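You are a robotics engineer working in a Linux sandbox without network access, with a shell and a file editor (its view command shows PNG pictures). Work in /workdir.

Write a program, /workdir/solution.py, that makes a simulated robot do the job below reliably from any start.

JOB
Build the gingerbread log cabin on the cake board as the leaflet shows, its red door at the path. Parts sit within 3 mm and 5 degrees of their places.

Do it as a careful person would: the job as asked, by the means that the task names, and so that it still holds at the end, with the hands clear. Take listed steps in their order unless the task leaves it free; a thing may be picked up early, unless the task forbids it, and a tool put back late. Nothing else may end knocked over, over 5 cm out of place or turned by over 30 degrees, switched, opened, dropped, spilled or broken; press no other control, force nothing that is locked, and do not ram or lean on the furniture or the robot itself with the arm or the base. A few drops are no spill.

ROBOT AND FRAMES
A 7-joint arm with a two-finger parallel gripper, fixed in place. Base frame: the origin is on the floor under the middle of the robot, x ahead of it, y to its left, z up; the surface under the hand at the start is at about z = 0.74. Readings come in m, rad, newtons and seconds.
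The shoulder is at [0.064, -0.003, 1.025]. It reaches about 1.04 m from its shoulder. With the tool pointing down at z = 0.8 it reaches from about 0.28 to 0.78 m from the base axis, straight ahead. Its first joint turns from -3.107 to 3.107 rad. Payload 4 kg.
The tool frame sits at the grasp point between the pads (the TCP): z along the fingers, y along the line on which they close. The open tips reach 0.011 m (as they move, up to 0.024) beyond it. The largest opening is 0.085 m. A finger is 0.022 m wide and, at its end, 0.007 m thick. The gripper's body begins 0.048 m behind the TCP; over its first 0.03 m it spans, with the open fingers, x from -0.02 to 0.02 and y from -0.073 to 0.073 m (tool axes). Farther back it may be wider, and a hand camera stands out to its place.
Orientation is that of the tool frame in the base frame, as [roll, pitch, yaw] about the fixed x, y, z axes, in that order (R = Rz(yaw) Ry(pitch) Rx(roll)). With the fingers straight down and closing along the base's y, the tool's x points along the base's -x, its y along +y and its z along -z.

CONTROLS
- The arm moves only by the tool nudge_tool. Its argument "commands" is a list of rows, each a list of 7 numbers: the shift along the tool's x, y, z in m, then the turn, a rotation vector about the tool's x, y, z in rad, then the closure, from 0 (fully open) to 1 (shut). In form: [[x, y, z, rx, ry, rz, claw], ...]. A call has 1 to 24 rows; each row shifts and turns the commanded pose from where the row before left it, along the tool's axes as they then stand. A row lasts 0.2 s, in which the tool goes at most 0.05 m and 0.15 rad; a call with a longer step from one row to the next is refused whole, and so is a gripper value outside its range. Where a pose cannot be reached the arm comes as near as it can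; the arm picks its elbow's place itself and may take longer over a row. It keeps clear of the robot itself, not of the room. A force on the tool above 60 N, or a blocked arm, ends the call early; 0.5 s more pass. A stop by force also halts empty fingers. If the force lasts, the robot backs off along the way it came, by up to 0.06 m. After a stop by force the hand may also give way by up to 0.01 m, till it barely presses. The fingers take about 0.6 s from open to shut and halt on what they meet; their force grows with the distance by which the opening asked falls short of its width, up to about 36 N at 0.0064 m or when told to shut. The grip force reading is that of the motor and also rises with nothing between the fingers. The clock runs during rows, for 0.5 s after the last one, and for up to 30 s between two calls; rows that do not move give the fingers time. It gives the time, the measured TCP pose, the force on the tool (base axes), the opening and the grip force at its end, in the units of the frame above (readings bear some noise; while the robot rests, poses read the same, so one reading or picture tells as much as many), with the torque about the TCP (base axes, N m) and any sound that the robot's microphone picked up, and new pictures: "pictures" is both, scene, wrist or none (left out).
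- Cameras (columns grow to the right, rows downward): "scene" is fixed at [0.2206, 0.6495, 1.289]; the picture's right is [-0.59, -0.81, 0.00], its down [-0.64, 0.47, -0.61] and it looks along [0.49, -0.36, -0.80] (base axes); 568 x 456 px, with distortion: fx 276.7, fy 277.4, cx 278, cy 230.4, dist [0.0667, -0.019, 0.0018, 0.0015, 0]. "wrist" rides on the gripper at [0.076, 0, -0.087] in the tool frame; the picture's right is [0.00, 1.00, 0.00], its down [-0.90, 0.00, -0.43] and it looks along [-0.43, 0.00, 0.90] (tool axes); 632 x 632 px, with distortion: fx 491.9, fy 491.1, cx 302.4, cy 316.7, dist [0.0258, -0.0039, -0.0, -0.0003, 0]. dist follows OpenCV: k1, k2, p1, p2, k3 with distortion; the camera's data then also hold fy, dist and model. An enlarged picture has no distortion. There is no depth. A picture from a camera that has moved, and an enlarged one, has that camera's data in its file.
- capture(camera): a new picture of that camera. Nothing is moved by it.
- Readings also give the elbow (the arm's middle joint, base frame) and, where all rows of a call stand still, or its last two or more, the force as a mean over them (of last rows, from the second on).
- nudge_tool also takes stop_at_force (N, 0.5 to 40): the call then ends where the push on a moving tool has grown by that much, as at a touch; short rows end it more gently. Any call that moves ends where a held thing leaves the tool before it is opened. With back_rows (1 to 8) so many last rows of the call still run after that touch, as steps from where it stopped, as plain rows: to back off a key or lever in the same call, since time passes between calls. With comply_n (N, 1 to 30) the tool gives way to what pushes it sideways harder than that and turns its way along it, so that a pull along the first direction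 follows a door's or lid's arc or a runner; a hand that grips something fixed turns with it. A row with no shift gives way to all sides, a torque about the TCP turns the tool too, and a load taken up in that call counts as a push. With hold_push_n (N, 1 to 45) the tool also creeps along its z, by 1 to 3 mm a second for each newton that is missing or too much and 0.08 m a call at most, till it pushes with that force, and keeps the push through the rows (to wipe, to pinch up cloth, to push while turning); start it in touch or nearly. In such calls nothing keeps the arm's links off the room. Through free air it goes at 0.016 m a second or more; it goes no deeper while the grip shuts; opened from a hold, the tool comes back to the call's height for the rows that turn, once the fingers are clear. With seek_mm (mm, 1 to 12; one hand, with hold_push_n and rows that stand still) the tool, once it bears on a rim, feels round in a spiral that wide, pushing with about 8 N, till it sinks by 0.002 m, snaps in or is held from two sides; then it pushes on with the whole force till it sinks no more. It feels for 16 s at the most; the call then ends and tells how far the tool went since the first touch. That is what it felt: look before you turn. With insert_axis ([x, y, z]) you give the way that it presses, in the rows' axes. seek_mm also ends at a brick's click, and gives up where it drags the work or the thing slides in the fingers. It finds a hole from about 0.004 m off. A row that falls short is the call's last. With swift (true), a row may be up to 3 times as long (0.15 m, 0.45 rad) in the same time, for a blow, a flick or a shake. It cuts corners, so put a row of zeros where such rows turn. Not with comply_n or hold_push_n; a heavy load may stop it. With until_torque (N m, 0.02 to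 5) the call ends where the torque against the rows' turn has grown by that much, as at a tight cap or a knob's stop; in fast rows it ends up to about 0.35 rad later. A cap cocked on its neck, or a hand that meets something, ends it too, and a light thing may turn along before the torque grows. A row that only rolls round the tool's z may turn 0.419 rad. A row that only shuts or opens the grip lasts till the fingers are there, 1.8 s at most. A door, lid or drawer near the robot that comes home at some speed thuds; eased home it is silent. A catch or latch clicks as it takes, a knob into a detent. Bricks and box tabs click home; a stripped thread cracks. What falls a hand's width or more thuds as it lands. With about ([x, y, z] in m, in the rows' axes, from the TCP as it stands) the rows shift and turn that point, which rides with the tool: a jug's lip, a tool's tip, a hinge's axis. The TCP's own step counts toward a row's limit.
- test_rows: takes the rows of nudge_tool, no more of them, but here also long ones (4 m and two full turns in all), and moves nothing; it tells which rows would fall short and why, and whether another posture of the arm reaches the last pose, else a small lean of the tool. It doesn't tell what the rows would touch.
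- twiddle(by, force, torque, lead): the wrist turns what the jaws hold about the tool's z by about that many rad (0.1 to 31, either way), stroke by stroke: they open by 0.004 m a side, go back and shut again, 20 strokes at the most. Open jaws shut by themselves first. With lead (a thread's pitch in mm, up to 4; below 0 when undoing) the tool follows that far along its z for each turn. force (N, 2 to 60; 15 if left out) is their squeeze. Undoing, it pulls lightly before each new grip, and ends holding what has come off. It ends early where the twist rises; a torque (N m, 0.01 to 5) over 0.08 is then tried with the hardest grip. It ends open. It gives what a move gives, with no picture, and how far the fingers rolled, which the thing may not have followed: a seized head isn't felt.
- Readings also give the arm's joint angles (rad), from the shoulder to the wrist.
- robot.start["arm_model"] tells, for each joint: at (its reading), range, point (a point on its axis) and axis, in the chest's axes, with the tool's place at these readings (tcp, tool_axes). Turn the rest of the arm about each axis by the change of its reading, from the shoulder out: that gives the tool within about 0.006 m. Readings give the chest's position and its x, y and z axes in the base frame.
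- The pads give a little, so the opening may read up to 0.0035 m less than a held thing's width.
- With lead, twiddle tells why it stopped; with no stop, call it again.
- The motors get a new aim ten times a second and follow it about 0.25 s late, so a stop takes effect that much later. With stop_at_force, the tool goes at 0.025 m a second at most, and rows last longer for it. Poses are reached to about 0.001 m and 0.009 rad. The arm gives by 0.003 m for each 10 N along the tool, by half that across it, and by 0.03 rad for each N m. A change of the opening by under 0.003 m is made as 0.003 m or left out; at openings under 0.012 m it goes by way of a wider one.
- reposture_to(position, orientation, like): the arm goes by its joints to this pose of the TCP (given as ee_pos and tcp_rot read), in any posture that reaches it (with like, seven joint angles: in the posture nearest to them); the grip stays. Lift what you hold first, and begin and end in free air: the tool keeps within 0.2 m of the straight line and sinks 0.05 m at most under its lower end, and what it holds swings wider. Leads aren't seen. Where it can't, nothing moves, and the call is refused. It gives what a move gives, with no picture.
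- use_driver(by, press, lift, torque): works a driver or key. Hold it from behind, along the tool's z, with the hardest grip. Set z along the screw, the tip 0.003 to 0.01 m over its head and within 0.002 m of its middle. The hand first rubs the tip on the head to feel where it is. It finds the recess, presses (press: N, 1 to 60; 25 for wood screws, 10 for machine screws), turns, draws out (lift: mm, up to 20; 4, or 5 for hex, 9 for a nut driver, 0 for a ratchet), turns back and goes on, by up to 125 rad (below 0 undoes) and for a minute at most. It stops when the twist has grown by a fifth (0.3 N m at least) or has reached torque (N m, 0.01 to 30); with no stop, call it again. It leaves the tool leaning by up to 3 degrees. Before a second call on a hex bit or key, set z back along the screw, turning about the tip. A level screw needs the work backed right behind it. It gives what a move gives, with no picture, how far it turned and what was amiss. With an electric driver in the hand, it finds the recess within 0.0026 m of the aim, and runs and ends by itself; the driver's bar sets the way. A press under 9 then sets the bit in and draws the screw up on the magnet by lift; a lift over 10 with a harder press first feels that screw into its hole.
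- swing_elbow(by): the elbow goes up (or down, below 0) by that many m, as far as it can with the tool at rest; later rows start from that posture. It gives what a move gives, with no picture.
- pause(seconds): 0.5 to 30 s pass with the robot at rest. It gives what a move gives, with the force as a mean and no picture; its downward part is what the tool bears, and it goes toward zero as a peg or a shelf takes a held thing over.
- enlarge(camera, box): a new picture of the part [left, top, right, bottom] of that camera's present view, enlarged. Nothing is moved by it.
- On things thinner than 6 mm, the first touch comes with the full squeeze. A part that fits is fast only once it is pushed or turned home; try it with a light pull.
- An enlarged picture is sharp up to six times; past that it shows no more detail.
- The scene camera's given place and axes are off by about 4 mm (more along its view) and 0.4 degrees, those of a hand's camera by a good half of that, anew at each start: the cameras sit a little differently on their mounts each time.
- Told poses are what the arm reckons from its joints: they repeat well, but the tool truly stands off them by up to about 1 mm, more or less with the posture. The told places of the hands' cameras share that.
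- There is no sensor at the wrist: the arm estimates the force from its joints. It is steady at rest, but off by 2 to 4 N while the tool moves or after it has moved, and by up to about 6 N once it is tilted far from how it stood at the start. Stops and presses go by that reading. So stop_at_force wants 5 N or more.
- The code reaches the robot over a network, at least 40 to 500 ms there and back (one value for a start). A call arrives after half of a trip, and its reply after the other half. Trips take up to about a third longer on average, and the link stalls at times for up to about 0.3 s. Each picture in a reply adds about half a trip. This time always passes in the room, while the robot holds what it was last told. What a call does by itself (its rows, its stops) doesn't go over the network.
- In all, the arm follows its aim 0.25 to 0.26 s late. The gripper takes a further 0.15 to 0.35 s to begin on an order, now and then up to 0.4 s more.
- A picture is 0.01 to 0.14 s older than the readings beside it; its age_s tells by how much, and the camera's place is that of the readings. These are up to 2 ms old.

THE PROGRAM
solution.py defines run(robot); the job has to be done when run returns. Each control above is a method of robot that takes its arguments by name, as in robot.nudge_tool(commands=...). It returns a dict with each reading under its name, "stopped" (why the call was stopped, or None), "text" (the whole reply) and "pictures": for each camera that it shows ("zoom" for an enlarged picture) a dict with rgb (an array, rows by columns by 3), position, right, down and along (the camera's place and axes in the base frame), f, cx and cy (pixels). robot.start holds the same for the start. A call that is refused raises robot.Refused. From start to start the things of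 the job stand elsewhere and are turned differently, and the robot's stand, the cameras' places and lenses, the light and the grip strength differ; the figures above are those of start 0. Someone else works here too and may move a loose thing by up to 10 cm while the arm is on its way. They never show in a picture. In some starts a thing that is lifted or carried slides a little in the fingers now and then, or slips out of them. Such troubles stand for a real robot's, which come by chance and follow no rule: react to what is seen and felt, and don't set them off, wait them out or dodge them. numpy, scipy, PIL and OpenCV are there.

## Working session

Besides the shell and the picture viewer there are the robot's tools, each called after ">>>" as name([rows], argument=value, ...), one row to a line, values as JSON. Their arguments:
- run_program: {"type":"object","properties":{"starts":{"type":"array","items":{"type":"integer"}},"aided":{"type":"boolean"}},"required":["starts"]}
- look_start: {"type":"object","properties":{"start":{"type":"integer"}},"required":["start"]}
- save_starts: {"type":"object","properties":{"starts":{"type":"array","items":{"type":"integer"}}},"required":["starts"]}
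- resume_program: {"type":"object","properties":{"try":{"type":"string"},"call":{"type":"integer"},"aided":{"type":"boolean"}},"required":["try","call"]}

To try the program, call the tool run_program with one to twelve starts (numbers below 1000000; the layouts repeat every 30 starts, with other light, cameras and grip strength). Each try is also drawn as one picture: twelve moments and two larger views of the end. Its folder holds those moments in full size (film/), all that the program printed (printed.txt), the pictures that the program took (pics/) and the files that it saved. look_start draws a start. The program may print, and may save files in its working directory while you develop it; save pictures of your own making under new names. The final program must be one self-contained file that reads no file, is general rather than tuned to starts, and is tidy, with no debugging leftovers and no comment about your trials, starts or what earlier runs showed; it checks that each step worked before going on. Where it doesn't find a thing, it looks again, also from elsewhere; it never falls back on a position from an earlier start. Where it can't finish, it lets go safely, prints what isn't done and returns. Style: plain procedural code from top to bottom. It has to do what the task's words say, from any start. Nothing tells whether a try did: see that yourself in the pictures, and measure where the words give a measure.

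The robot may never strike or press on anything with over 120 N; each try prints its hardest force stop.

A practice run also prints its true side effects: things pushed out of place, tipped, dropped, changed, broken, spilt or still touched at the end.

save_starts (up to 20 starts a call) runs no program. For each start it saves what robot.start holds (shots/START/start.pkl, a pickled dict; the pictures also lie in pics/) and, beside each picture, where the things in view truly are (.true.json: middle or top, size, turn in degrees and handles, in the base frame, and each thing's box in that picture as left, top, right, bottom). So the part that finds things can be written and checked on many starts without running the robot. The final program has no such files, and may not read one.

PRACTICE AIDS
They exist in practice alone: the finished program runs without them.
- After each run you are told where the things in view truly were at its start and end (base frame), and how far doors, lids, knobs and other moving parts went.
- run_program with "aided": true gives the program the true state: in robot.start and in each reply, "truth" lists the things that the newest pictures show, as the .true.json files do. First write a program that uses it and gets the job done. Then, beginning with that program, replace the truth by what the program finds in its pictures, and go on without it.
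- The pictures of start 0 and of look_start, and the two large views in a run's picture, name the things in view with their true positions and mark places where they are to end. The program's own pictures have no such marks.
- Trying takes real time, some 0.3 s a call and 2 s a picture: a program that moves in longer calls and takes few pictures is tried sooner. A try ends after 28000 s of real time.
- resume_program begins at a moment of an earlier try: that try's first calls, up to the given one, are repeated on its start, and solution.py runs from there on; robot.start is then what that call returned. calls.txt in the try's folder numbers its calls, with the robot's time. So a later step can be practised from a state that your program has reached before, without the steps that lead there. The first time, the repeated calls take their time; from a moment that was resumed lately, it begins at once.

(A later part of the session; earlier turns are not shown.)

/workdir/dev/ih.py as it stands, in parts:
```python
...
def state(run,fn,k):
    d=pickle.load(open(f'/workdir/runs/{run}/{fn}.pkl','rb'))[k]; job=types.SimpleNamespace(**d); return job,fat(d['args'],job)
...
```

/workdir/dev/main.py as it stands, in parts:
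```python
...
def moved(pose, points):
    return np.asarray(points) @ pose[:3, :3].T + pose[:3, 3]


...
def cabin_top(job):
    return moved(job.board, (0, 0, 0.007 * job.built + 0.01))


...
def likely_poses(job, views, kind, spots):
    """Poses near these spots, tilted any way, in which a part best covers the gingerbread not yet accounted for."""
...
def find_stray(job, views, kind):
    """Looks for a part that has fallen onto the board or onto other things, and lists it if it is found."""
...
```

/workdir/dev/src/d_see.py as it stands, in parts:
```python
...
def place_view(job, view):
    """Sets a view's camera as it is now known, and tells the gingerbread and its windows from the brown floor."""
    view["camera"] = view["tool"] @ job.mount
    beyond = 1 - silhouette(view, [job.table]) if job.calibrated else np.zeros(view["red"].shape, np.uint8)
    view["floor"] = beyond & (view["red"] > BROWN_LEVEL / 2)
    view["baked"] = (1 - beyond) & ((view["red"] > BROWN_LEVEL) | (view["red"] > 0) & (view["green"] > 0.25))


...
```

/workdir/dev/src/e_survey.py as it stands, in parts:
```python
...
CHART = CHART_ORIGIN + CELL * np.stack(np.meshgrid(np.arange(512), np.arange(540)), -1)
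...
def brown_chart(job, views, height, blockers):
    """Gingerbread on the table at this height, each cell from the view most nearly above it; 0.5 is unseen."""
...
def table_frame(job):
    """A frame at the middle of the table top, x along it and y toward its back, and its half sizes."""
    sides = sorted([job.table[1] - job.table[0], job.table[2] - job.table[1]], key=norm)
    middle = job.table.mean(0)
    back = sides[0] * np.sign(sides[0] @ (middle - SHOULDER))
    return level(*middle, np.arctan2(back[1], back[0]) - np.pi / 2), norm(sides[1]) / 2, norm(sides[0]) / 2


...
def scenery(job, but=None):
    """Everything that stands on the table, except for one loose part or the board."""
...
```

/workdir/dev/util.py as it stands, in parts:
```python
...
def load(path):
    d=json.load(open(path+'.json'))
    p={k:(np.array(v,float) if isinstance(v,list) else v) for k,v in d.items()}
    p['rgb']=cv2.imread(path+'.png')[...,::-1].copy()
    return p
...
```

```bash
cd /workdir; cat dev/src/h_handle.py dev/src/i_run.py; cat dev/hooks.py dev/drops.py dev/mk.sh dev/mkdrop.sh dev/show.sh
```

```text
# ---------------------------------------------------------------- planning a grip

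SQUEEZE = 0.004
HOVER = 0.09
DETOUR = 3


def grips(kind, quarter):
    """Ways to take a part, as (cost, tool pose in the part's frame on closing, the same once held, width, opening).

    The roof is held by its chimney. A log is held by its faces from the top, or from so many quarter turns round it.
    Leaning about the line between the pads costs little. A log that is otherwise out of reach is taken off its
    middle, or with the pads askew, so that it turns into them as they close.
    """
    width, lowest = (0.023, 0.063) if kind == "roof" else (0.028, -0.003) if quarter % 2 else (0.013, -0.008)
    around = frame(turn=(quarter * np.pi / 2, 0, 0))
    shifts = (0, -0.016, 0.016) + (-0.03, 0.03) * (kind != "short")
    best_pitch, sides, stances = 25, (0, 90, 180, 270), [(0, 0, 0)]
    if kind != "roof":
        best_pitch, sides, stances = 45 * (quarter % 2), (0, 180), [(0, 0, shift) for shift in shifts]
    if kind != "roof" and quarter == 0:
        stances += list(itertools.product((0, -8, 8, -16, 16, -24, 24, -30, 30), (0, -15, 15, -30, 30), (0,)))[1:]
    for (roll, slew, shift), side, pitch, play in itertools.product(stances, sides, range(-25, 61, 5), (16, 11, 7)):
        lean = frame(turn=(0, 0, side * DEG)) @ frame(turn=(0, -pitch * DEG, 0)) @ DOWNWARD @ frame((0, 0, -fingertip(width)))
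        height = lowest + 0.011 * abs(np.sin(pitch * DEG))
        askew = frame((shift, 0, height + 0.012 * abs(np.sin(roll * DEG))), (roll * DEG, 0, slew * DEG))
        cost = abs(pitch - best_pitch) / (40 if pitch > 0 else 15) + 0.5 * (side % 180 > 0) + (16 - play) ** 2 / 150
        cost += (2 + abs(roll) / 8 + abs(slew) / 12) * bool(roll or slew) + abs(shift) / 0.01
        opening = width + MM * round(play + 20 * (abs(np.sin(roll * DEG)) + abs(np.sin(slew * DEG))))
        yield cost, around @ askew @ lean, around @ frame((shift, 0, height)) @ lean, width, opening


def approach(pose, distance):
    """Poses along the fingers' line, from so far back to the pose itself."""
    return [drawn_in(pose @ frame((0, 0, -back))) for back in np.linspace(distance, 0, 7)[:-1]] + [pose]


def trouble_at(job, poses, points, things):
    """A cost for taking the hand through these poses; infinite if it cannot go there."""
    effort = max(map(strain, poses))
    if effort > 1 or poses[-1][2, 2] > -0.45:
        return np.inf
    gap = clearance(points, poses, things)
    if gap < 0.003 or moved(poses[-1], points)[:, 2].min() < job.height + 0.002:
        return np.inf
    return effort ** 2 + 100 * max(0, 0.012 - gap) + 60 * overhang(job, points, poses)


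def best_placing(job, kind, grip, goals, things, points):
    """The cost and pose of the best of the goals for a part held so, turned either way and tipped if need be."""
    best = (np.inf, None)
    for goal, turn, tip in itertools.product(goals, (0, np.pi), (0, -1.5, 1.5, -3, 3)):
        pose = goal @ frame(turn=turn * (goal[2, :3] if abs(goal[2, 0]) < 0.5 else UP)) @ frame(turn=(tip * DEG, 0, 0))
        tool = pose @ inv(grip)
        if abs(tip) < best[0] and strain(tool) <= 1 and (kind != "roof" or abs(tip) < 2):
            cost = abs(tip) + trouble_at(job, [raised(tool, 0.04), raised(tool, 0.02), tool], points, things)
            best = min(best, (cost, pose), key=lambda option: option[0])
    return best


def best_grip(job, part, goals, quarter, ignoring=()):
    """The best way to take a part so that it can be put at one of the goals; its cost is infinite if there is none."""
    kind, things, bulk = part["kind"], obstacles(job, [part, *ignoring]), cloud(BULK[part["kind"]])
    placings = {}
    best = {"cost": np.inf, "part": part, "goals": goals, "final": False}
    for cost, closing, held, width, opening in sorted(grips(kind, quarter), key=lambda grip: grip[0]):
        tool = part["pose"] @ closing
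        if cost >= best["cost"] or strain(tool) > 1:
            continue
        cost += trouble_at(job, approach(tool, HOVER), hand_cloud(opening), things)
        if cost >= best["cost"]:
            continue
        if not np.allclose(closing, held) and clearance(bulk, [tool @ inv(held)], things) < 0.004:
            continue
        if held.tobytes() not in placings:
            placings[held.tobytes()] = best_placing(job, kind, inv(held), goals, things, hand_cloud(width + 0.012))[0]
        cost += placings[held.tobytes()]
        if cost < best["cost"]:
            best.update(cost=cost, closing=closing, held=held, width=width, opening=opening)
    return best


def clear_places(job, part, stance, yaws, farthest, kept_clear=()):
    """Poses on the table within reach, nearest first, in which the part has this stance and is clear of everything."""
    table, half_length, half_depth = table_frame(job)
    corners, points = np.vstack(BULK[part["kind"]]), cloud(BULK[part["kind"]])
    things = obstacles(job, [part]) + bounds(kept_clear)
    rest = job.height - moved(stance, corners)[:, 2].min()
    options = []
    for x, y, yaw in itertools.product(np.arange(-half_length, half_length, 0.025),
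                                       np.arange(-half_depth, half_depth, 0.025), yaws):
        if np.all(np.abs(moved(level(x, y, 0, yaw) @ stance, corners))[:, :2] < (half_length - 0.03, half_depth - 0.02)):
            pose = level(*moved(table, (x, y, 0))[:2], rest, yaw_of(table) + yaw) @ stance
            if 0.42 < norm(pose[:2, 3] - SHOULDER[:2]) < farthest:
                options.append(pose)
    options.sort(key=lambda pose: norm(pose[:2, 3] - part["pose"][:2, 3]))
    return (pose for pose in options if clearance(points, [pose], things) > 0.018)


def free_places(job, part, quarter=0, farthest=0.71, kept_clear=()):
    """Some places on the table where the part can stand upright, or lie turned over by so many quarter turns."""
    stance = frame(turn=(-quarter * np.pi / 2, 0, 0))
    places = clear_places(job, part, stance, np.arange(0, 180, 30) * DEG, farthest, kept_clear)
    return list(itertools.islice(places, 24))


def end_places(job, log):
    """Some places on the table where a log can stand on end, to be taken by its faces from there."""
    things, points = obstacles(job, [log]), hand_cloud(0.03)
    leaning = frame(turn=(0, -55 * DEG, 0)) @ DOWNWARD @ frame((0, 0, -fingertip(0.013)))
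    places = clear_places(job, log, frame(turn=(0, np.pi / 2, 0)), np.arange(0, 360, 30) * DEG, 0.7)
    handy = [pose for pose in places if strain(pose @ leaning) < 0.6
             and min(strain(pose @ frame(turn=(side * np.pi / 2, 0, 0)) @ leaning) for side in (-1, 1)) < 0.6]
    handy = [pose for pose in handy if trouble_at(job, approach(pose @ leaning, HOVER), points, things) < 0.5]
    return handy[::len(handy) // 40 + 1]


def hand_room(job, way):
    """A solid over the part of the table that the hand needs for taking a part this way."""
    points = np.vstack([moved(pose, hand_cloud(way["opening"])) for pose in approach(way["part"]["pose"] @ way["closing"], HOVER)])
    points = points[points[:, 2] < job.height + 0.1]
    return np.vstack([points, points * (1, 1, 0) + job.height * UP])


# ---------------------------------------------------------------- picking and placing

def set_opening(job, opening):
    job.opening = opening
    move(job, [job.aim] * 3)


def check_grip(job):
    """Raises unless the fingers still stand at the held part's width."""
    if abs(job.reading["grip_width"] - job.held["width"]) > 0.002:
        raise RuntimeError(f"the {job.held['kind']} part has left the fingers")


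def pick(job, way):
    """Takes a part from the table and lifts it, after making sure that it is still where it was seen."""
    part, job.opening = way["part"], 0.06
    view = travel(job, approach(part["pose"] @ way["closing"], HOVER)[0], True)
    refit_parts(job, view)
    good, bad = agreement([view], placed(part["pose"], BROWN[part["kind"]]), scenery(job, part) + trim_of(part), 0.0015)
    if good < 1.5 * bad + 40 or changes(job, view) > 2e-4:
        raise RuntimeError(f"things round the {part['kind']} part are not where they were")
    poses = approach(part["pose"] @ way["closing"], HOVER)
    if clearance(hand_cloud(way["opening"]), poses, obstacles(job, [part])) < 0.001:
        raise RuntimeError(f"there is no room for the fingers at the {part['kind']} part")
    job.opening = way["opening"]
    move(job, glide(job.aim, poses[0]) + [poses[0]] * 3 + poses[1:4])
    view = move(job, poses[4:], True, stop_at_force=10)
    fitted, good, bad = fit_part([view], part, scenery(job, part), 0.004, 0.1 * ON_TABLE)
    if good < 1.5 * bad + 40:
        raise RuntimeError(f"the {part['kind']} part is not between the fingers")
    set_opening(job, way["width"] - SQUEEZE)
    if not -0.003 < job.reading["grip_width"] - way["width"] < 0.004:
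        raise RuntimeError(f"the fingers have not closed on the {part['kind']} part")
    off = inv(job.tool) @ fitted["pose"] @ way["closing"]
    grip = frame(off[:3, 3] * (1, 0, 1), turn_of(off) * (0, 1, 0)) @ inv(way["held"])
    job.held = {"kind": part["kind"], "taken": grip, "grip": grip, "width": job.reading["grip_width"], "from": fitted["pose"]}
    job.parts = [other for other in job.parts if other is not part]
    move(job, [raised(job.aim, rise) for rise in (0.002, 0.006, 0.012, 0.02, 0.03, 0.042)])
    check_grip(job)


def measure_grip(job, view):
    """Finds how the held part sits in the fingers, where it may have slid down or swung since it was taken."""
    held, tool = job.held, view["tool"]
    pads = level(*moved(tool, (0, 0, 0.012)), yaw_of(tool))
    squashed = np.diag([1, 0.995 - 0.0014 * job.reading["finger_force"], 1, 1])
    shape = placed(inv(pads) @ tool @ squashed @ held["taken"], BROWN[held["kind"]])
    others = scenery(job, held) + trim_of({"kind": held["kind"], "pose": tool @ held["taken"]})
    roll = 0.02 * (held["kind"] == "roof")
    best = (-np.inf, None, 0, 0)
    for drop, swing, shift in itertools.product((0.002, 0.009), (0, -7, 7, -15, 15), (0, -0.006, 0.006)):
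        guess = pads @ frame((shift, 0, -drop), (0, swing * DEG, 0))
        pose = fit([view], shape, guess, [0.001, 0.001, 0.004, roll, 0.012, 0.004], others, 0.004)[0]
        good, bad = agreement([view], placed(pose, shape), others, 0.0006)
        best = max(best, (good - bad - abs(swing) - abs(shift) / MM, pose, good, bad), key=lambda option: option[0])
        if good > 3 * bad + 40:
            break
    _, pose, good, bad = best
    if good < 1.5 * bad + 30:
        raise RuntimeError(f"the {held['kind']} part cannot be made out in the fingers")
    held["grip"] = inv(tool) @ pose @ inv(pads) @ tool @ held["taken"]


def placing(job, goals):
    """The pose that the held part is to take, out of those goals."""
    held = job.held
    pose = best_placing(job, held["kind"], held["grip"], goals, obstacles(job), hand_cloud(held["width"] + 0.012))[1]
    if pose is None:
        raise RuntimeError(f"the {held['kind']} part cannot be put down as it is held")
    return pose


def lower(job, tool, start, end):
    """Lowers the hand gently between two heights above a pose; returns how far above it the hand then stands."""
    heights = np.linspace(start, end, int((start - end) / 0.002) + 2)[1:]
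    follow(job, [raised(tool, height) for height in heights] + [raised(tool, end)], stop_at_force=10)
    check_grip(job)
    return job.tool[2, 3] - tool[2, 3]


def release(job):
    """Opens the fingers a little and draws them clear."""
    set_opening(job, job.held["width"] + 0.012)
    job.held = None
    move(job, [raised(job.aim, rise) for rise in (0.004, 0.012, 0.022, 0.034)])


def set_down(job, places):
    """Stands the held part on the table at one of these places."""
    pose = placing(job, places)
    tool = pose @ inv(job.held["grip"])
    travel(job, raised(tool, 0.042))
    if lower(job, tool, 0.042, -0.002) > 0.016:
        raise RuntimeError(f"something is in the way of the {job.held['kind']} part")
    part = {"kind": job.held["kind"], "pose": level(*pose[:3, 3], 0) @ frame(turn=turn_of(pose))}
    release(job)
    job.parts.append(part)


def sight_cabin(job, view):
    """Corrects the board's place from a close view, which must show the cabin as planned."""
    others = scenery(job, job.board)
    board = fit([view], cabin_shape(job), job.board, [0.004, 0.004, 0.0007, 0.002, 0.002, 0.02], others, 0.005)[0]
    good, bad = agreement([view], placed(board, cabin_shape(job)), others)
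    if good < 2 * bad + 50:
        raise RuntimeError("the cabin does not stand as expected")
    job.board = level(*board[:2, 3], job.board[2, 3], yaw_of(board))
    return board


def sighting_pose(job, tool):
    """Where to look from before lowering to a pose: above the cabin, with no gingerbread behind the held part's end."""
    kind, grip = job.held["kind"], job.held["grip"]
    above = raised(frame((job.board - tool @ grip)[:3, 3] * (1, 1, 0)) @ tool, 0.04)
    toward_camera = heading(yaw_of(tool))
    if kind == "roof":
        return frame(-0.075 * toward_camera) @ above
    corners = moved(grip, BULK[kind][0])
    rays = np.vstack([np.linspace(end, end + 1.2 * (end - CAMERA[:3, 3]), 60) for end in corners[corners[:, 0] > 0]])
    things = bounds(gingerbread(job))
    options = [(shift, drawn_in(frame(shift * toward_camera) @ above)) for shift in np.arange(-0.035, 0.04, 0.004)]
    return max(options, key=lambda o: min(clearance(rays, [o[1]], things), 0.008) - 0.03 * abs(o[0] + 0.005)
               - max(strain(o[1]) - 1, 0))[1]


def seat(job):
    """Lowers the held part into its notches, aiming from a view that shows both it and the cabin."""
    kind, slot = PLAN[job.built]
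    for nudge in (0, 0, 0.0015, -0.0015):
        goal = inv(job.board) @ placing(job, [job.board @ slot])
        tool = job.board @ goal @ inv(job.held["grip"])
        toward_camera = heading(yaw_of(tool))
        view = travel(job, sighting_pose(job, tool), True)
        check_grip(job)
        measure_grip(job, view)
        tool = frame(nudge * toward_camera) @ sight_cabin(job, view) @ goal @ inv(job.held["grip"])
        move(job, glide(job.aim, raised(tool, 0.032), 0.015) + [raised(tool, 0.024), raised(tool, 0.018)] + [raised(tool, 0.018)] * 2)
        check_grip(job)
        if lower(job, tool, 0.018, -0.002) < 0.003:
            return
        move(job, [raised(job.aim, rise) for rise in (0.005, 0.012, 0.02, 0.03)])
    raise RuntimeError(f"the {kind} part does not go into its notches")


def cheapest(ways):
    return min(ways, key=lambda way: way["cost"])


def with_detour(way, more=0):
    return {**way, "cost": way["cost"] + DETOUR + more}


def upper_side(part):
    """How many quarter turns round a log its uppermost side is; 0 for one on end and for the roof."""
    up = part["pose"][2, :3]
    return int(np.sign(-up[1])) % 4 if part["kind"] != "roof" and abs(up[1]) > max(abs(up[2]), 0.5) else 0


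def way_on(job, part, ignoring=()):
    """The best next move for a part: into its place, else to a handier spot. A log on its side is stood on end first."""
    quarter = upper_side(part)
    if quarter:
        way = best_grip(job, part, end_places(job, part), quarter, ignoring)
    elif part["pose"][2, 2] > 0.7:
        way = {**best_grip(job, part, [job.board @ PLAN[job.built][1]], 0, ignoring), "final": True}
    else:
        way = {"cost": np.inf}
    if way["cost"] > DETOUR:
        way = cheapest([way, with_detour(best_grip(job, part, free_places(job, part, quarter), quarter, ignoring))])
    return way


def next_move(job):
    """The easiest way on with the next part of the plan, which may be to put another part out of its way."""
    kind = PLAN[job.built][0]
    candidates = [part for part in job.parts if part["kind"] == kind]
    if not candidates:
        raise RuntimeError(f"no {kind} part is in sight")
    way = cheapest(way_on(job, part) for part in candidates)
    for part, other in itertools.product(candidates, job.parts):
        if way["cost"] > 2 * DETOUR and other is not part and norm(other["pose"][:2, 3] - part["pose"][:2, 3]) < 0.22:
            then, quarter = way_on(job, part, [other]), upper_side(other)
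            if then["cost"] + DETOUR < way["cost"]:
                places = free_places(job, other, quarter, 0.85, [hand_room(job, then)])
                way = cheapest([way, with_detour(best_grip(job, other, places, quarter), then["cost"])])
    if np.isinf(way["cost"]):
        raise RuntimeError(f"the {kind} part is out of reach")
    return way


def build_on(job):
    way = next_move(job)
    pick(job, way)
    if not way["final"]:
        set_down(job, way["goals"])
        return
    seat(job)
    release(job)
    job.opening = 0.06
    view = move(job, approach(job.aim, 0.07)[::-1], True)
    if not check_seated(job, [view]) and not check_seated(job, look_round(job, cabin_top(job))):
        raise RuntimeError(f"the {way['part']['kind']} part does not sit in its place")


# ---------------------------------------------------------------- the job

def free_hand(job):
    """After a mishap: lifts the hand, stands what it still holds on the table, and opens it in free air."""
    if job.held is not None and abs(job.reading["grip_width"] - job.held["width"]) > 0.002:
        job.held = None
    if job.held is not None:
        part = {"kind": job.held["kind"], "pose": job.held["from"]}
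        move(job, [raised(job.aim, rise) for rise in (0.005, 0.012, 0.02)])
        set_down(job, free_places(job, part))
    job.opening = max(job.opening, job.reading["grip_width"] + 0.008)
    rise = max(0, job.height + 0.15 - job.aim[2, 3])
    move(job, [job.aim] * 3 + [raised(job.aim, share * rise) for share in np.linspace(0, 1, 8) ** 2])


def run(robot):
    start = tool_pose(robot.start)
    job = types.SimpleNamespace(robot=robot, reading=robot.start, tool=start, aim=start, opening=FULL_OPENING,
                                mount=told_mount(robot.start), calibrated=False, height=0.74,
                                table=None, leaflet=None, board=None, parts=[], held=None, built=0)
    for attempt in range(6):
        try:
            free_hand(job)
            survey(job, (0.56, 0.5, 0.6)[attempt % 3])
            while job.built < len(PLAN):
                build_on(job)
            break
        except (RuntimeError, robot.Refused) as trouble:
            print(f"Looking again: {trouble}.")
    if job.built < len(PLAN):
        print("Not done; still to be built on:", ", ".join(kind for kind, _ in PLAN[job.built:]))


# ======== development hooks
import pickle as _pk, time as _tm, functools as _ft, traceback as _tb
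_LOG = open(globals().get("_LOGNAME", "log.txt"), "w", buffering=1)
_ST = {"n": 0, "pics": 0, "t0": _tm.time(), "job": None}
np.set_printoptions(precision=1, suppress=True, linewidth=200)
def _log(*a): print(f"[{_ST['n']:3d}/p{_ST['pics']:2d} {_tm.time()-_ST['t0']:4.0f}s]", *a, file=_LOG)
def _d(T): return f"{T[:3,3]*1000}mm {turn_of(T)/DEG}deg"
class _Rec:
    def __init__(s, robot):
        s.r, s.start, s.Refused = robot, robot.start, robot.Refused
        s.f = open("rec.pkl", "wb") if not globals().get("_REPLAY") else None
        s.save("start", {}, robot.start)
    def save(s, name, kw, res):
        if s.f:
            r = dict(res); r["pictures"] = {k: {a: b for a, b in p.items() if a != "rgb"} for k, p in res.get("pictures", {}).items()}
            _pk.dump((name, kw, r), s.f); s.f.flush()
    def __getattr__(s, name):
        def call(**kw):
            res = getattr(s.r, name)(**kw); _ST["n"] += 1; s.save(name, kw, res)
            if "wrist" in res.get("pictures", {}): _ST["pics"] += 1
            if res.get("truth") and _ST["job"] is not None and _ST["job"].held is not None: _ST["truth"] = res["truth"]
            if res.get("stopped"): _log("STOPPED", res["stopped"].split(";")[0].replace("the force on the tool changed by as much as was asked", "force"), res.get("contact_force"), res.get("grip_width"), res.get("ee_pos"))
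            if "sound" in res.get("text", "") or "hear" in res.get("text", ""): _log("SOUND", [l for l in res["text"].splitlines() if "sound" in l or "hear" in l])
            j = res.get("joint angles")
            if j and (abs(j[2]) > 0.9 or abs(j[4]) > 2.1): _log("joints", j)
            return res
        return call
def _wrap(name, before=None, after=None):
    f = globals().get(name)
    if f is None: return
    @_ft.wraps(f)
    def g(*a, **k):
        m = before(*a, **k) if before else None
        try: r = f(*a, **k)
        except RuntimeError as e:
            if not getattr(e, "_seen", 0): e._seen = 1; _log("RAISED in", name, ":", e)
            raise
        if after: after(m, r, *a, **k)
        return r
    globals()[name] = g
_AG = []
_wrap("agreement", after=lambda m, r, *a, **k: _AG.append(f"{r[0]}/{r[1]}"))
def _ag(n=1):
    s = " ".join(_AG[-n:]); _AG.clear(); return s
def _setjob(job, *a, **k): _ST["job"] = job
_wrap("survey", _setjob, lambda m, r, job, *a: _log("survey built", job.built, "; ".join(f"{p['kind']} {p['pose'][:2,3]*1000} {yaw_of(p['pose'])/DEG:.0f}" + ("" if p['pose'][2,2] > .99 else f" z{p['pose'][2,3]*1000:.0f} up{p['pose'][2,:3]}") for p in job.parts)))
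_wrap("study_cabin", after=lambda m, r, job: _log("study", len(r), "views board", _d(job.board), "mount", _d(inv(CAMERA) @ job.mount), _ag()))
def _way(m, w, job):
    h = w["held"]
    _log("== next", job.built, w["part"]["kind"], "final" if w["final"] else "MOVE", f"cost {w['cost']:.1f} pitch {np.degrees(np.arccos(np.clip(-h[2,2],-1,1)))*np.sign(h[2,0]+1e-9):.0f} skew {turn_of(w['closing']@inv(h))/DEG} open {w['opening']*1000:.0f}")
_wrap("next_move", after=_way)
_wrap("changes", after=lambda m, r, *a: _log(f"  changes {r*1e6:.0f} mm2", _ag()))
_wrap("pick", lambda job, w: w["part"]["pose"].copy(), lambda m, r, job, w: _log("  picked: moved", (job.held["from"]-m)[:3,3]*1000, "off plan", _d(job.held["grip"] @ inv(inv(w["held"]))), "width", job.held["width"], job.reading["grip_width"], "force", job.reading["finger_force"], job.reading["contact_force"], _ag()))
def _true(job):
    t = _ST.pop("truth", None)
    if not t: return ""
    t = t["things"] if isinstance(t, dict) else t
    P = job.tool @ job.held["grip"]; c = moved(P, (0, 0, 0.0445 * (job.held["kind"] == "roof")))
    th = min(t, key=lambda x: norm(np.array(x["centre"]) - c))
    return f"TRUE {P[:3,:3].T @ (np.array(th['centre']) - c) * 1000} tilt {th['tilt']}"
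_wrap("measure_grip", lambda job, v: job.held["taken"].copy(), lambda m, r, job, v: _log("  in hand", _d(inv(m) @ job.held["grip"]), _ag(3), _true(job)))
_wrap("sight_cabin", lambda job, v: job.board.copy(), lambda m, r, job, v: _log("  cabin", _d(inv(m) @ r), _ag()))
_wrap("fit_part", after=lambda m, r, *a: _ST.update(fit=r[0]))
_wrap("check_seated", lambda job, v: job.board @ PLAN[job.built][1], lambda m, r, job, v: _log("  seated" if r else "  UNSEATED", _d(inv(m) @ _ST["fit"]["pose"]), _ag(), len(v)))
_wrap("find_stray", lambda job, *a: len(job.parts), lambda m, r, job, v, k: _log("STRAY", k, _d(job.parts[-1]["pose"]) if len(job.parts) > m else "none", _ag(8)))
_wrap("raise_elbow", lambda job: list(job.reading["joint angles"]), lambda m, r, job: m != list(job.reading["joint angles"]) and _log("elbow", m[:3], job.reading["joint angles"][:3], (job.tool - job.aim)[:3,3]*1000))
_wrap("lower", after=lambda m, r, job, tool, *a: _log(f"  lowered to {r*1000:.1f}", "off", (job.tool - tool)[:2,3]*1000, "force", job.reading["contact_force"], job.reading["joint angles"]))
for _n in ("move", "travel", "seat", "set_down", "sweep_table", "build_on"): _wrap(_n)
_run = run
def run(robot):
    try: _run(_Rec(robot))
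    except Exception:
        _log(_tb.format_exc()); raise
    _log("end")

# ======== forced drops, for practice
_sight = sighting_pose
_DR = {"done": set(), "rng": None}
def sighting_pose(job, tool):
    pose = _sight(job, tool)
    if _DR["rng"] is None:
        _DR["rng"] = np.random.default_rng(int(abs(job.robot.start["ee_pos"][0]) * 1e4) + _SEED)
        _DR["at"] = set(_DR["rng"].choice(_WHICH, _COUNT, replace=False))
    rng = _DR["rng"]
    if job.built in _DR["at"] and job.built not in _DR["done"]:
        _DR["done"].add(job.built)
        poses = route(job, pose)
        mode = rng.choice(_MODES)
        if mode == "flat":
            poses = [job.aim] + glide(job.aim, frame((0, 0, 0.01)) @ job.aim @ frame(turn=(0.45 * rng.choice([-1, 1]), 0, 0)))
        elif mode == "late":
            poses = poses[:max(1, len(poses) - rng.integers(0, 6))]
        else:
            poses = poses[:max(1, rng.integers(0, len(poses)))]
        move(job, poses)
        _log("FORCED DROP", mode, job.held["kind"], (job.tool @ job.held["grip"])[:3, 3] * 1000)
        job.opening = job.held["width"] + 0.02
        move(job, [job.aim] * 4)
        check_grip(job)
    return pose
cd /workdir; cat dev/src/*.py > dev/main.py; cat dev/main.py dev/hooks.py > solution.py; python3 -m pyflakes dev/main.py 2>/dev/null; python3 -c "import ast;ast.parse(open('/workdir/solution.py').read())"
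# mkdrop.sh SEED WHICH COUNT MODES
cd /workdir; sh dev/mk.sh; echo "_SEED, _WHICH, _COUNT, _MODES = $1, $2, $3, $4" >> solution.py; cat dev/drops.py >> solution.py
# show.sh RUN [starts...] : short logs
r=$1; shift
[ $# = 0 ] && set -- $(ls -d /workdir/runs/${r}_start* | sed 's/.*start//' | sort -n)
for s in "$@"; do echo "--- $s"; grep -v "changes\|picked\|cabin \[\|== next.*final\|lowered to -\?[0-2]\.\|joints\|study\|in hand\|  seated\|survey built 0\|STOPPED stopped in row [0-9]*: force" /workdir/runs/${r}_start$s/log.txt | cut -c1-${W:-150} | sed 's/ force \[.*//' | head -${N:-14}; done
```

```bash
cd /workdir; cat dev/t26.py dev/ih.py dev/par.sh; ls runs | tail -30; nproc
```

```text
import sys; sys.path.insert(0,'/workdir/dev')
from ih import *
np.set_printoptions(precision=2,suppress=True,linewidth=220)
def shrink(job):
    T,a,b=table_frame(job); job.table=moved(T,np.array([(-1,-1,0),(-1,1,0),(1,1,0),(1,-1,0)])*(a-.005,b-.005,0))
for run in sys.argv[1:]:
    for k in range(len(pickle.load(open(f'runs/{run}/find_parts.pkl','rb')))):
        job,(views,)=state(run,'find_parts',k); shrink(job)
        for v in views: place_view(job,v)
        find_parts(job,views)
        print(run,k,"; ".join(f"{p['kind']} {(p['pose'][:2,3]*1000).round()}"+" flat"*(p['pose'][2,2]<.5) for p in job.parts))
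"""collects (job, view) at each measure_grip call of the given runs, by replaying their own code"""
import sys; sys.path.insert(0,'/workdir/dev')
from replay import *
import copy
def slim(x):
    if isinstance(x,list): return [slim(y) for y in x]
    if isinstance(x,dict) and 'rgb' in x: return {'VIEW':x['state'],'camera':x['camera']}
    return x
def fat(x,job):
    if isinstance(x,list): return [fat(y,job) for y in x]
    if isinstance(x,dict) and 'VIEW' in x:
        st=x['VIEW']; j=types.SimpleNamespace(**st); j.reading={'grip_width':st['width'],'pictures':{'wrist':{**st['pic'],'rgb':cv2.imread(st['pic']['file'])[...,::-1].copy()}}}
        v=M.read_view(j); v['camera']=x['camera']; v['k']=st['pic']['k']; return v
    return x
def state(run,fn,k):
    d=pickle.load(open(f'/workdir/runs/{run}/{fn}.pkl','rb'))[k]; job=types.SimpleNamespace(**d); return job,fat(d['args'],job)
def collect(run,fns):
    out={fn:[] for fn in fns}; G={'_REPLAY':1,'_LOGNAME':'/dev/null','__name__':'x'}
    exec(compile(open(f'{run}/solution.py').read(),'solution','exec'),G)
    rv=G['read_view']
    def read_view(job):
        v=rv(job); v['k']=job.reading['pictures']['wrist']['k']; v['state']=dict(tool=job.tool,mount=job.mount,calibrated=job.calibrated,table=job.table,width=job.reading['grip_width'],pic={k:x for k,x in job.reading['pictures']['wrist'].items() if k!='rgb'}); return v
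    def g(fn,f,job,*a,**kw):
        d={k:v for k,v in vars(job).items() if k!='robot'}; d['reading']={k:v for k,v in job.reading.items() if k!='pictures'}; pic=job.reading['pictures'].get('wrist',{}); d['file']=pic.get('file'); d['pic']={k:v for k,v in pic.items() if k!='rgb'}
        d['name']=f"{run[5:]}/p{pic.get('k')}"; d['truth']=job.reading.get('truth'); d['args']=[slim(x) for x in a]; out[fn].append(copy.deepcopy(d)); return f(job,*a,**kw)
    import functools
    for fn in fns: G[fn]=functools.partial(g,fn,G[fn])
    G['read_view']=read_view
    try: G['run'](Fake(run))
    except (End,RuntimeError): pass
    return out
def restore(d):
    job=types.SimpleNamespace(**copy.deepcopy(d)); job.reading['pictures']={'wrist':{**d['pic'],'rgb':cv2.imread(d['file'])[...,::-1].copy()}}
    return job,M.read_view(job)
if __name__=='__main__':
    for run in sys.argv[2:]:
        for fn,o in collect(run,sys.argv[1].split(',')).items(): pickle.dump(o,open(f'{run}/{fn}.pkl','wb'))
# par.sh FN runs... : collect states at FN
fn=$1; shift; printf '%s\n' "$@" | OMP_NUM_THREADS=1 OPENBLAS_NUM_THREADS=1 xargs -P2 -n1 python3 /workdir/dev/ih.py $fn >/dev/null
012_start2
012_start5
013_start0
013_start1
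013_start2
013_start5
014_start0
014_start1
014_start2
014_start5
014_start6
014_start8
015_start0
015_start1
015_start10
015_start11
015_start12
015_start13
015_start14
015_start3
015_start4
015_start5
015_start7
015_start9
016_start15
016_start16
016_start17
016_start34
016_start41
016_start43
2
```

```bash
cd /workdir; sed -i "s/\" flat\"\*(p\['pose'\]\[2,2\]<.5)/\" flat\"*int(p['pose'][2,2]<.5)/" dev/t26.py; time python3 dev/t26.py 016_start15 016_start17 016_start41 016_start43 016_start34; W=170 N=12 sh dev/show.sh 016
```

```text
016_start15 0 roof [759. 132.]; long [437. 517.]; long [693.  21.]; long [366. 380.]; long [410. 444.]; short [312. 605.]; short [847. -39.]
016_start15 1 roof [759. 132.]; long [371. 388.] flat
016_start15 2 roof [759. 131.]; long [372. 389.] flat
016_start15 3 roof [760. 132.]
016_start15 4 roof [759. 131.]
016_start15 5 roof [759. 131.]
016_start17 0 roof [688. 132.]; long [502. 158.]; long [297. 457.]; long [330. 646.]; long [268. 397.]; short [753.   2.]; short [198. 579.]
016_start17 1 roof [687. 132.]; long [331. 646.]; long [269. 397.]; short [784. -19.] flat
016_start17 2 roof [689. 132.]; long [331. 647.]; long [269. 398.]
016_start17 3 roof [688. 132.]; long [331. 647.]; long [268. 397.]
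016_start17 4 roof [688. 132.]; long [331. 646.]; long [268. 397.]
016_start17 5 roof [688. 132.]; long [330. 647.]; long [268. 398.]
016_start41 0 roof [679.  30.]; long [320. 386.]; long [635. -78.]; long [373. 444.]; long [259. 345.]; short [890.   1.]; short [286. 524.]
016_start41 1 roof [679.  29.]; long [298. 368.] flat; long [373. 444.]; long [260. 345.]; short [889.  -1.]; short [287. 524.]
016_start41 2 roof [681.  31.]; long [373. 444.]; long [260. 346.]; short [890.  -0.]; short [286. 524.]
016_start43 0 roof [803.  -7.]; long [711. -83.]; long [360. 328.]; long [469. 397.]; long [331. 265.]; short [954.  44.]; short [211. 381.]
016_start43 1 roof [803.  -8.]; long [468. 396.]; long [724. -60.] flat; long [330. 264.]; long [360. 328.]; short [954.  44.]; short [211. 380.]
016_start43 2 roof [801.  -9.]; long [360. 328.]; long [468. 396.]; long [330. 264.]; long [723. -59.] flat; short [953.  45.]; short [211. 381.]
016_start43 3 roof [802.  -9.]; long [468. 396.]; long [724. -60.] flat; long [360. 328.]; long [330. 264.]; short [953.  44.]; short [211. 381.]
016_start43 4 roof [803.  -8.]; long [469. 395.]; long [724. -60.] flat; long [360. 327.]; long [331. 264.]; short [953.  43.]; short [211. 380.]
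016_start43 5 roof [802.  -9.]; long [468. 396.]; long [360. 328.]; long [331. 264.]; long [725. -60.] flat; short [955.  43.]; short [211. 382.]
016_start34 0 roof [809.  84.]; long [340. 333.]; long [378. 391.]; long [435. 436.]; long [692.  40.]; short [913.  27.]; short [315. 542.]
016_start34 1 roof [845. 160.]; long [340. 333.]; long [435. 436.]; short [913.  27.]
016_start34 2 roof [845. 159.]; long [341. 334.]; long [435. 436.]; short [913.  27.]
016_start34 3 roof [846. 160.]; long [435. 436.]; long [340. 333.]; short [752.   8.] flat
016_start34 4 roof [846. 160.]; long [340. 332.]; long [436. 436.]
016_start34 5 roof [847. 160.]; long [340. 334.]; long [435. 436.]
--- 15
[ 74/p31   96s]   UNSEATED [0.8 0.5 3.1]mm [ 0.1 -1.9 -0.2]deg 307/1 1
[ 83/p36  106s] FORCED DROP flat window [366.1 371.1 807.7]
[ 84/p36  106s] RAISED in seat : the window part has left the fingers
[ 94/p44  125s]   UNSEATED [ -0.5   0.5 -10.8]mm [-0.3  0.8 -0. ]deg 228/165 3
[ 98/p47  133s] STRAY window none 0/235 0/243 0/229 0/226 0/233 0/243 0/227 0/224
[ 98/p47  133s] survey built 5 roof [758.9 132.1] 140
[ 98/p47  133s] RAISED in next_move : no window part is in sight
[106/p54  149s] survey built 5 roof [759.2 130.6] 139; window [371.  388.2] 161 z747 up[0. 1. 0.]
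[106/p54  151s] == next 5 window MOVE cost 0.4 pitch 90 skew [0. 0. 0.] open 44
[116/p56  165s] == next 5 window MOVE cost 4.3 pitch 30 skew [ 0. -0.  0.] open 29
[116/p56  166s] RAISED in travel : there is no clear way for the hand
[126/p64  185s]   UNSEATED [ -0.2   0.6 -11.5]mm [-0.3  0.9 -0.1]deg 237/162 3
--- 16
[ 43/p20   64s] RAISED in move : a move ended early: the arm fell short
[ 60/p31   93s] survey built 2 roof [831.5  84.7] 142; window [469.7 445.2] 135; window [397.5 362.8] 132; short [906.  -57.6] 16; short [404.9 567.8] 135
[116/p50  157s]   lowered to 3.0 off [1.2 2. ]
[119/p51  160s] end
--- 17
[ 57/p26   73s] FORCED DROP flat short [756.3  -3.7 807.7]
[ 58/p26   73s] RAISED in seat : the short part has left the fingers
[ 70/p36   97s] survey built 3 roof [687.5 131.9] 46; window [330.8 645.3] 23; window [267.5 395.3] 128; short [784.1 -18.6] 57 z746 up[0. 1. 0.]; plain [425.5 153.7] 135
[ 70/p36  100s] == next 3 short MOVE cost 0.0 pitch 90 skew [0. 0. 0.] open 44
[ 81/p38  114s] == next 3 short MOVE cost 4.3 pitch 50 skew [0. 0. 0.] open 29
[ 81/p38  114s] RAISED in travel : there is no clear way for the hand
[ 98/p52  143s]   UNSEATED [ -0.4  -0.3 -27.2]mm [-0.4  0.4 -0. ]deg 335/70 3
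[101/p55  149s] STRAY short none 62/185 44/185 46/183 0/184 62/180 42/179 43/178 0/180
[101/p55  149s] survey built 3 roof [688.6 132.2] 45; window [331.2 644.6] 23; window [266.9 395.5] 128; plain [351.8 229.7] 135
[101/p55  149s] RAISED in next_move : no short part is in sight
[112/p64  174s]   UNSEATED [ -0.7  -0.2 -26.5]mm [-0.4  1.3  0. ]deg 334/66 3
[115/p67  182s] STRAY short none 62/141 52/149 54/141 0/130 60/141 53/151 56/142 0/131
--- 34
[ 49/p23   80s] == next 3 roof MOVE cost 5.1 pitch 25 skew [-0.  0. -0.] open 39
[ 52/p25   84s] RAISED in pick : the roof part is not between the fingers
[ 63/p35  109s] survey built 3 roof [845.4 159.7] 157; window [340.7 332.3] 150; window [435.8 435.5] 115; short [912.7  26.7] 54; plain [484.1  93.4] 135; short [303.4 2
[ 66/p37  113s] RAISED in pick : the short part is not between the fingers
[ 82/p52  147s] survey built 3 roof [845.4 159. ] 157; window [341.5 332.6] 150; window [436.  435.7] 115; short [913.1  26.7] 54; plain [426.5 151.5] 135; plain [172.6 4
[ 82/p52  147s] == next 3 short MOVE cost 5.1 pitch 55 skew [ 0. -0.  0.] open 29
[ 97/p56  162s] FORCED DROP flat short [764.    2.2 808. ]
[ 98/p56  163s] RAISED in seat : the short part has left the fingers
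[112/p68  196s] survey built 3 roof [845.5 159.4] 158; window [435.9 435.5] 115; window [340.8 332.3] 150; short [751.8   6.4] 73 z747 up[0. 1. 0.]; plain [487.3  91.4] 1
[112/p68  200s] == next 3 short MOVE cost 0.0 pitch 90 skew [0. 0. 0.] open 44
[122/p70  215s] == next 3 short MOVE cost 3.8 pitch 30 skew [ 0. -0.  0.] open 29
[122/p70  215s] RAISED in travel : there is no clear way for the hand
--- 41
[ 32/p17   50s] FORCED DROP flat door [314.6 380.7 810.2]
[ 33/p17   51s] RAISED in seat : the door part has left the fingers
[ 44/p27   74s]   UNSEATED [0. 0. 0.]mm [0. 0. 0.]deg 0/627 3
[ 47/p30   80s] STRAY door [298.4 368.  750.1]mm [ 83.2 -38.7 -39.3]deg 188/697 542/217 584/175 727/54 205/594 556/207 583/178 727/54
[ 47/p30   80s] survey built 1 roof [679.4  28.9] 140; window [372.7 443.5] 99; window [260.3 345.3] 118; short [889.4  -0.7] 21; short [285.5 523.1] 72; door [298.4 368.
[ 47/p30   89s] == next 1 door MOVE cost 1.3 pitch 90 skew [ 0.  0. -0.] open 39
[ 56/p32  102s] == next 1 door MOVE cost 5.5 pitch 50 skew [ 0. -0. -0.] open 29
[ 56/p32  103s] RAISED in travel : there is no clear way for the hand
[ 67/p41  127s]   UNSEATED [ 0. -0.  0.]mm [ 0.  0. -0.]deg 0/611 3
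[ 71/p44  134s] STRAY door none 26/174 21/195 24/236 0/136 28/194 21/189 23/215 0/145
[ 71/p44  134s] survey built 1 roof [680.7  30.6] 140; window [372.8 443.5] 99; window [260.  345.4] 118; short [889.8  -0. ] 21; short [285.7 523.1] 72
[ 71/p44  134s] RAISED in next_move : no door part is in sight
--- 43
[ 23/p13   37s] FORCED DROP flat plain [713.7 -76.7 808.2]
[ 24/p13   37s] RAISED in seat : the plain part has left the fingers
[ 36/p23   64s] RAISED in next_move : the plain part is out of reach
[ 46/p31   92s] RAISED in next_move : the plain part is out of reach
[ 58/p40  122s] RAISED in next_move : the plain part is out of reach
[ 70/p50  150s] RAISED in next_move : the plain part is out of reach
[ 78/p56  171s] RAISED in move : a move ended early: the arm fell short
[ 78/p56  171s] end
real	1m27.375s
user	1m27.683s
sys	0m0.602s
```

```bash
cd /workdir; cat > dev/t27.py <<'E'
import sys,time; sys.path.insert(0,'/workdir/dev')
from ih import *
np.set_printoptions(precision=2,suppress=True,linewidth=220)
def shrink(job):
    T,a,b=table_frame(job); job.table=moved(T,np.array([(-1,-1,0),(-1,1,0),(1,1,0),(1,-1,0)])*(a-.005,b-.005,0))
for run in sys.argv[1:]:
    for k in range(min(3,len(pickle.load(open(f'runs/{run}/find_stray.pkl','rb'))))):
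        job,(views,kind)=state(run,'find_stray',k); shrink(job)
        for v in views: place_view(job,v)
        t=time.time()
        heights = job.height + np.array([0.01, 0.03, 0.05, 0.07])
        spots = np.vstack([np.column_stack([CHART[strange], np.full(strange.sum(), height)]) for height in heights
                       for strange in [brown_chart(job, views, height, scenery(job)) > 0.9]] + [cabin_top(job)])
        P=likely_poses(job,views,kind,spots)
        print(run,k,kind,len(spots),[( (p[:3,3]*1000).round(), p[2,:3]) for p in P[:1]],round(time.time()-t,1))
E
python3 dev/t27.py 016_start15 016_start17 016_start41 016_start34; grep -h -i "log\b\|log " runs/016_start15/printed.txt | head; ls runs/016_start15
```

```text
016_start15 0 window 1906 [(array([372., 387., 752.]), array([ 0.01, -0.01,  1.  ]))] 1.5
016_start15 1 window 523 [(array([370., 431., 820.]), array([ 1.  , -0.03, -0.02]))] 1.4
016_start15 2 window 603 [(array([369., 431., 813.]), array([-1.  ,  0.02, -0.03]))] 1.4
016_start17 0 short 570 [(array([763., -30., 803.]), array([ 0.97,  0.07, -0.24]))] 1.1
016_start17 1 short 594 [(array([763., -29., 806.]), array([ 0.95,  0.1 , -0.29]))] 1.2
016_start17 2 short 552 [(array([758., -27., 814.]), array([-0.97,  0.07,  0.22]))] 1.1
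016_start41 0 door 1603 [(array([300., 365., 758.]), array([ 0.01, -0.08,  1.  ]))] 1.3
016_start41 1 door 331 [(array([455., 407., 815.]), array([ 1.  , -0.03, -0.  ]))] 1.2
calls.txt
film
film.png
find_parts.pkl
find_stray.pkl
log.txt
next_move.pkl
pics
printed.txt
rec.pkl
solution.py
travel.pkl
```

```bash
cd /workdir; sh dev/mkdrop.sh 1 "[0,1,2,3,4,5]" 1 "['flat']"; tail -5 solution.py
```

```text
        _log("FORCED DROP", mode, job.held["kind"], (job.tool @ job.held["grip"])[:3, 3] * 1000)
        job.opening = job.held["width"] + 0.02
        move(job, [job.aim] * 4)
        check_grip(job)
    return pose
```

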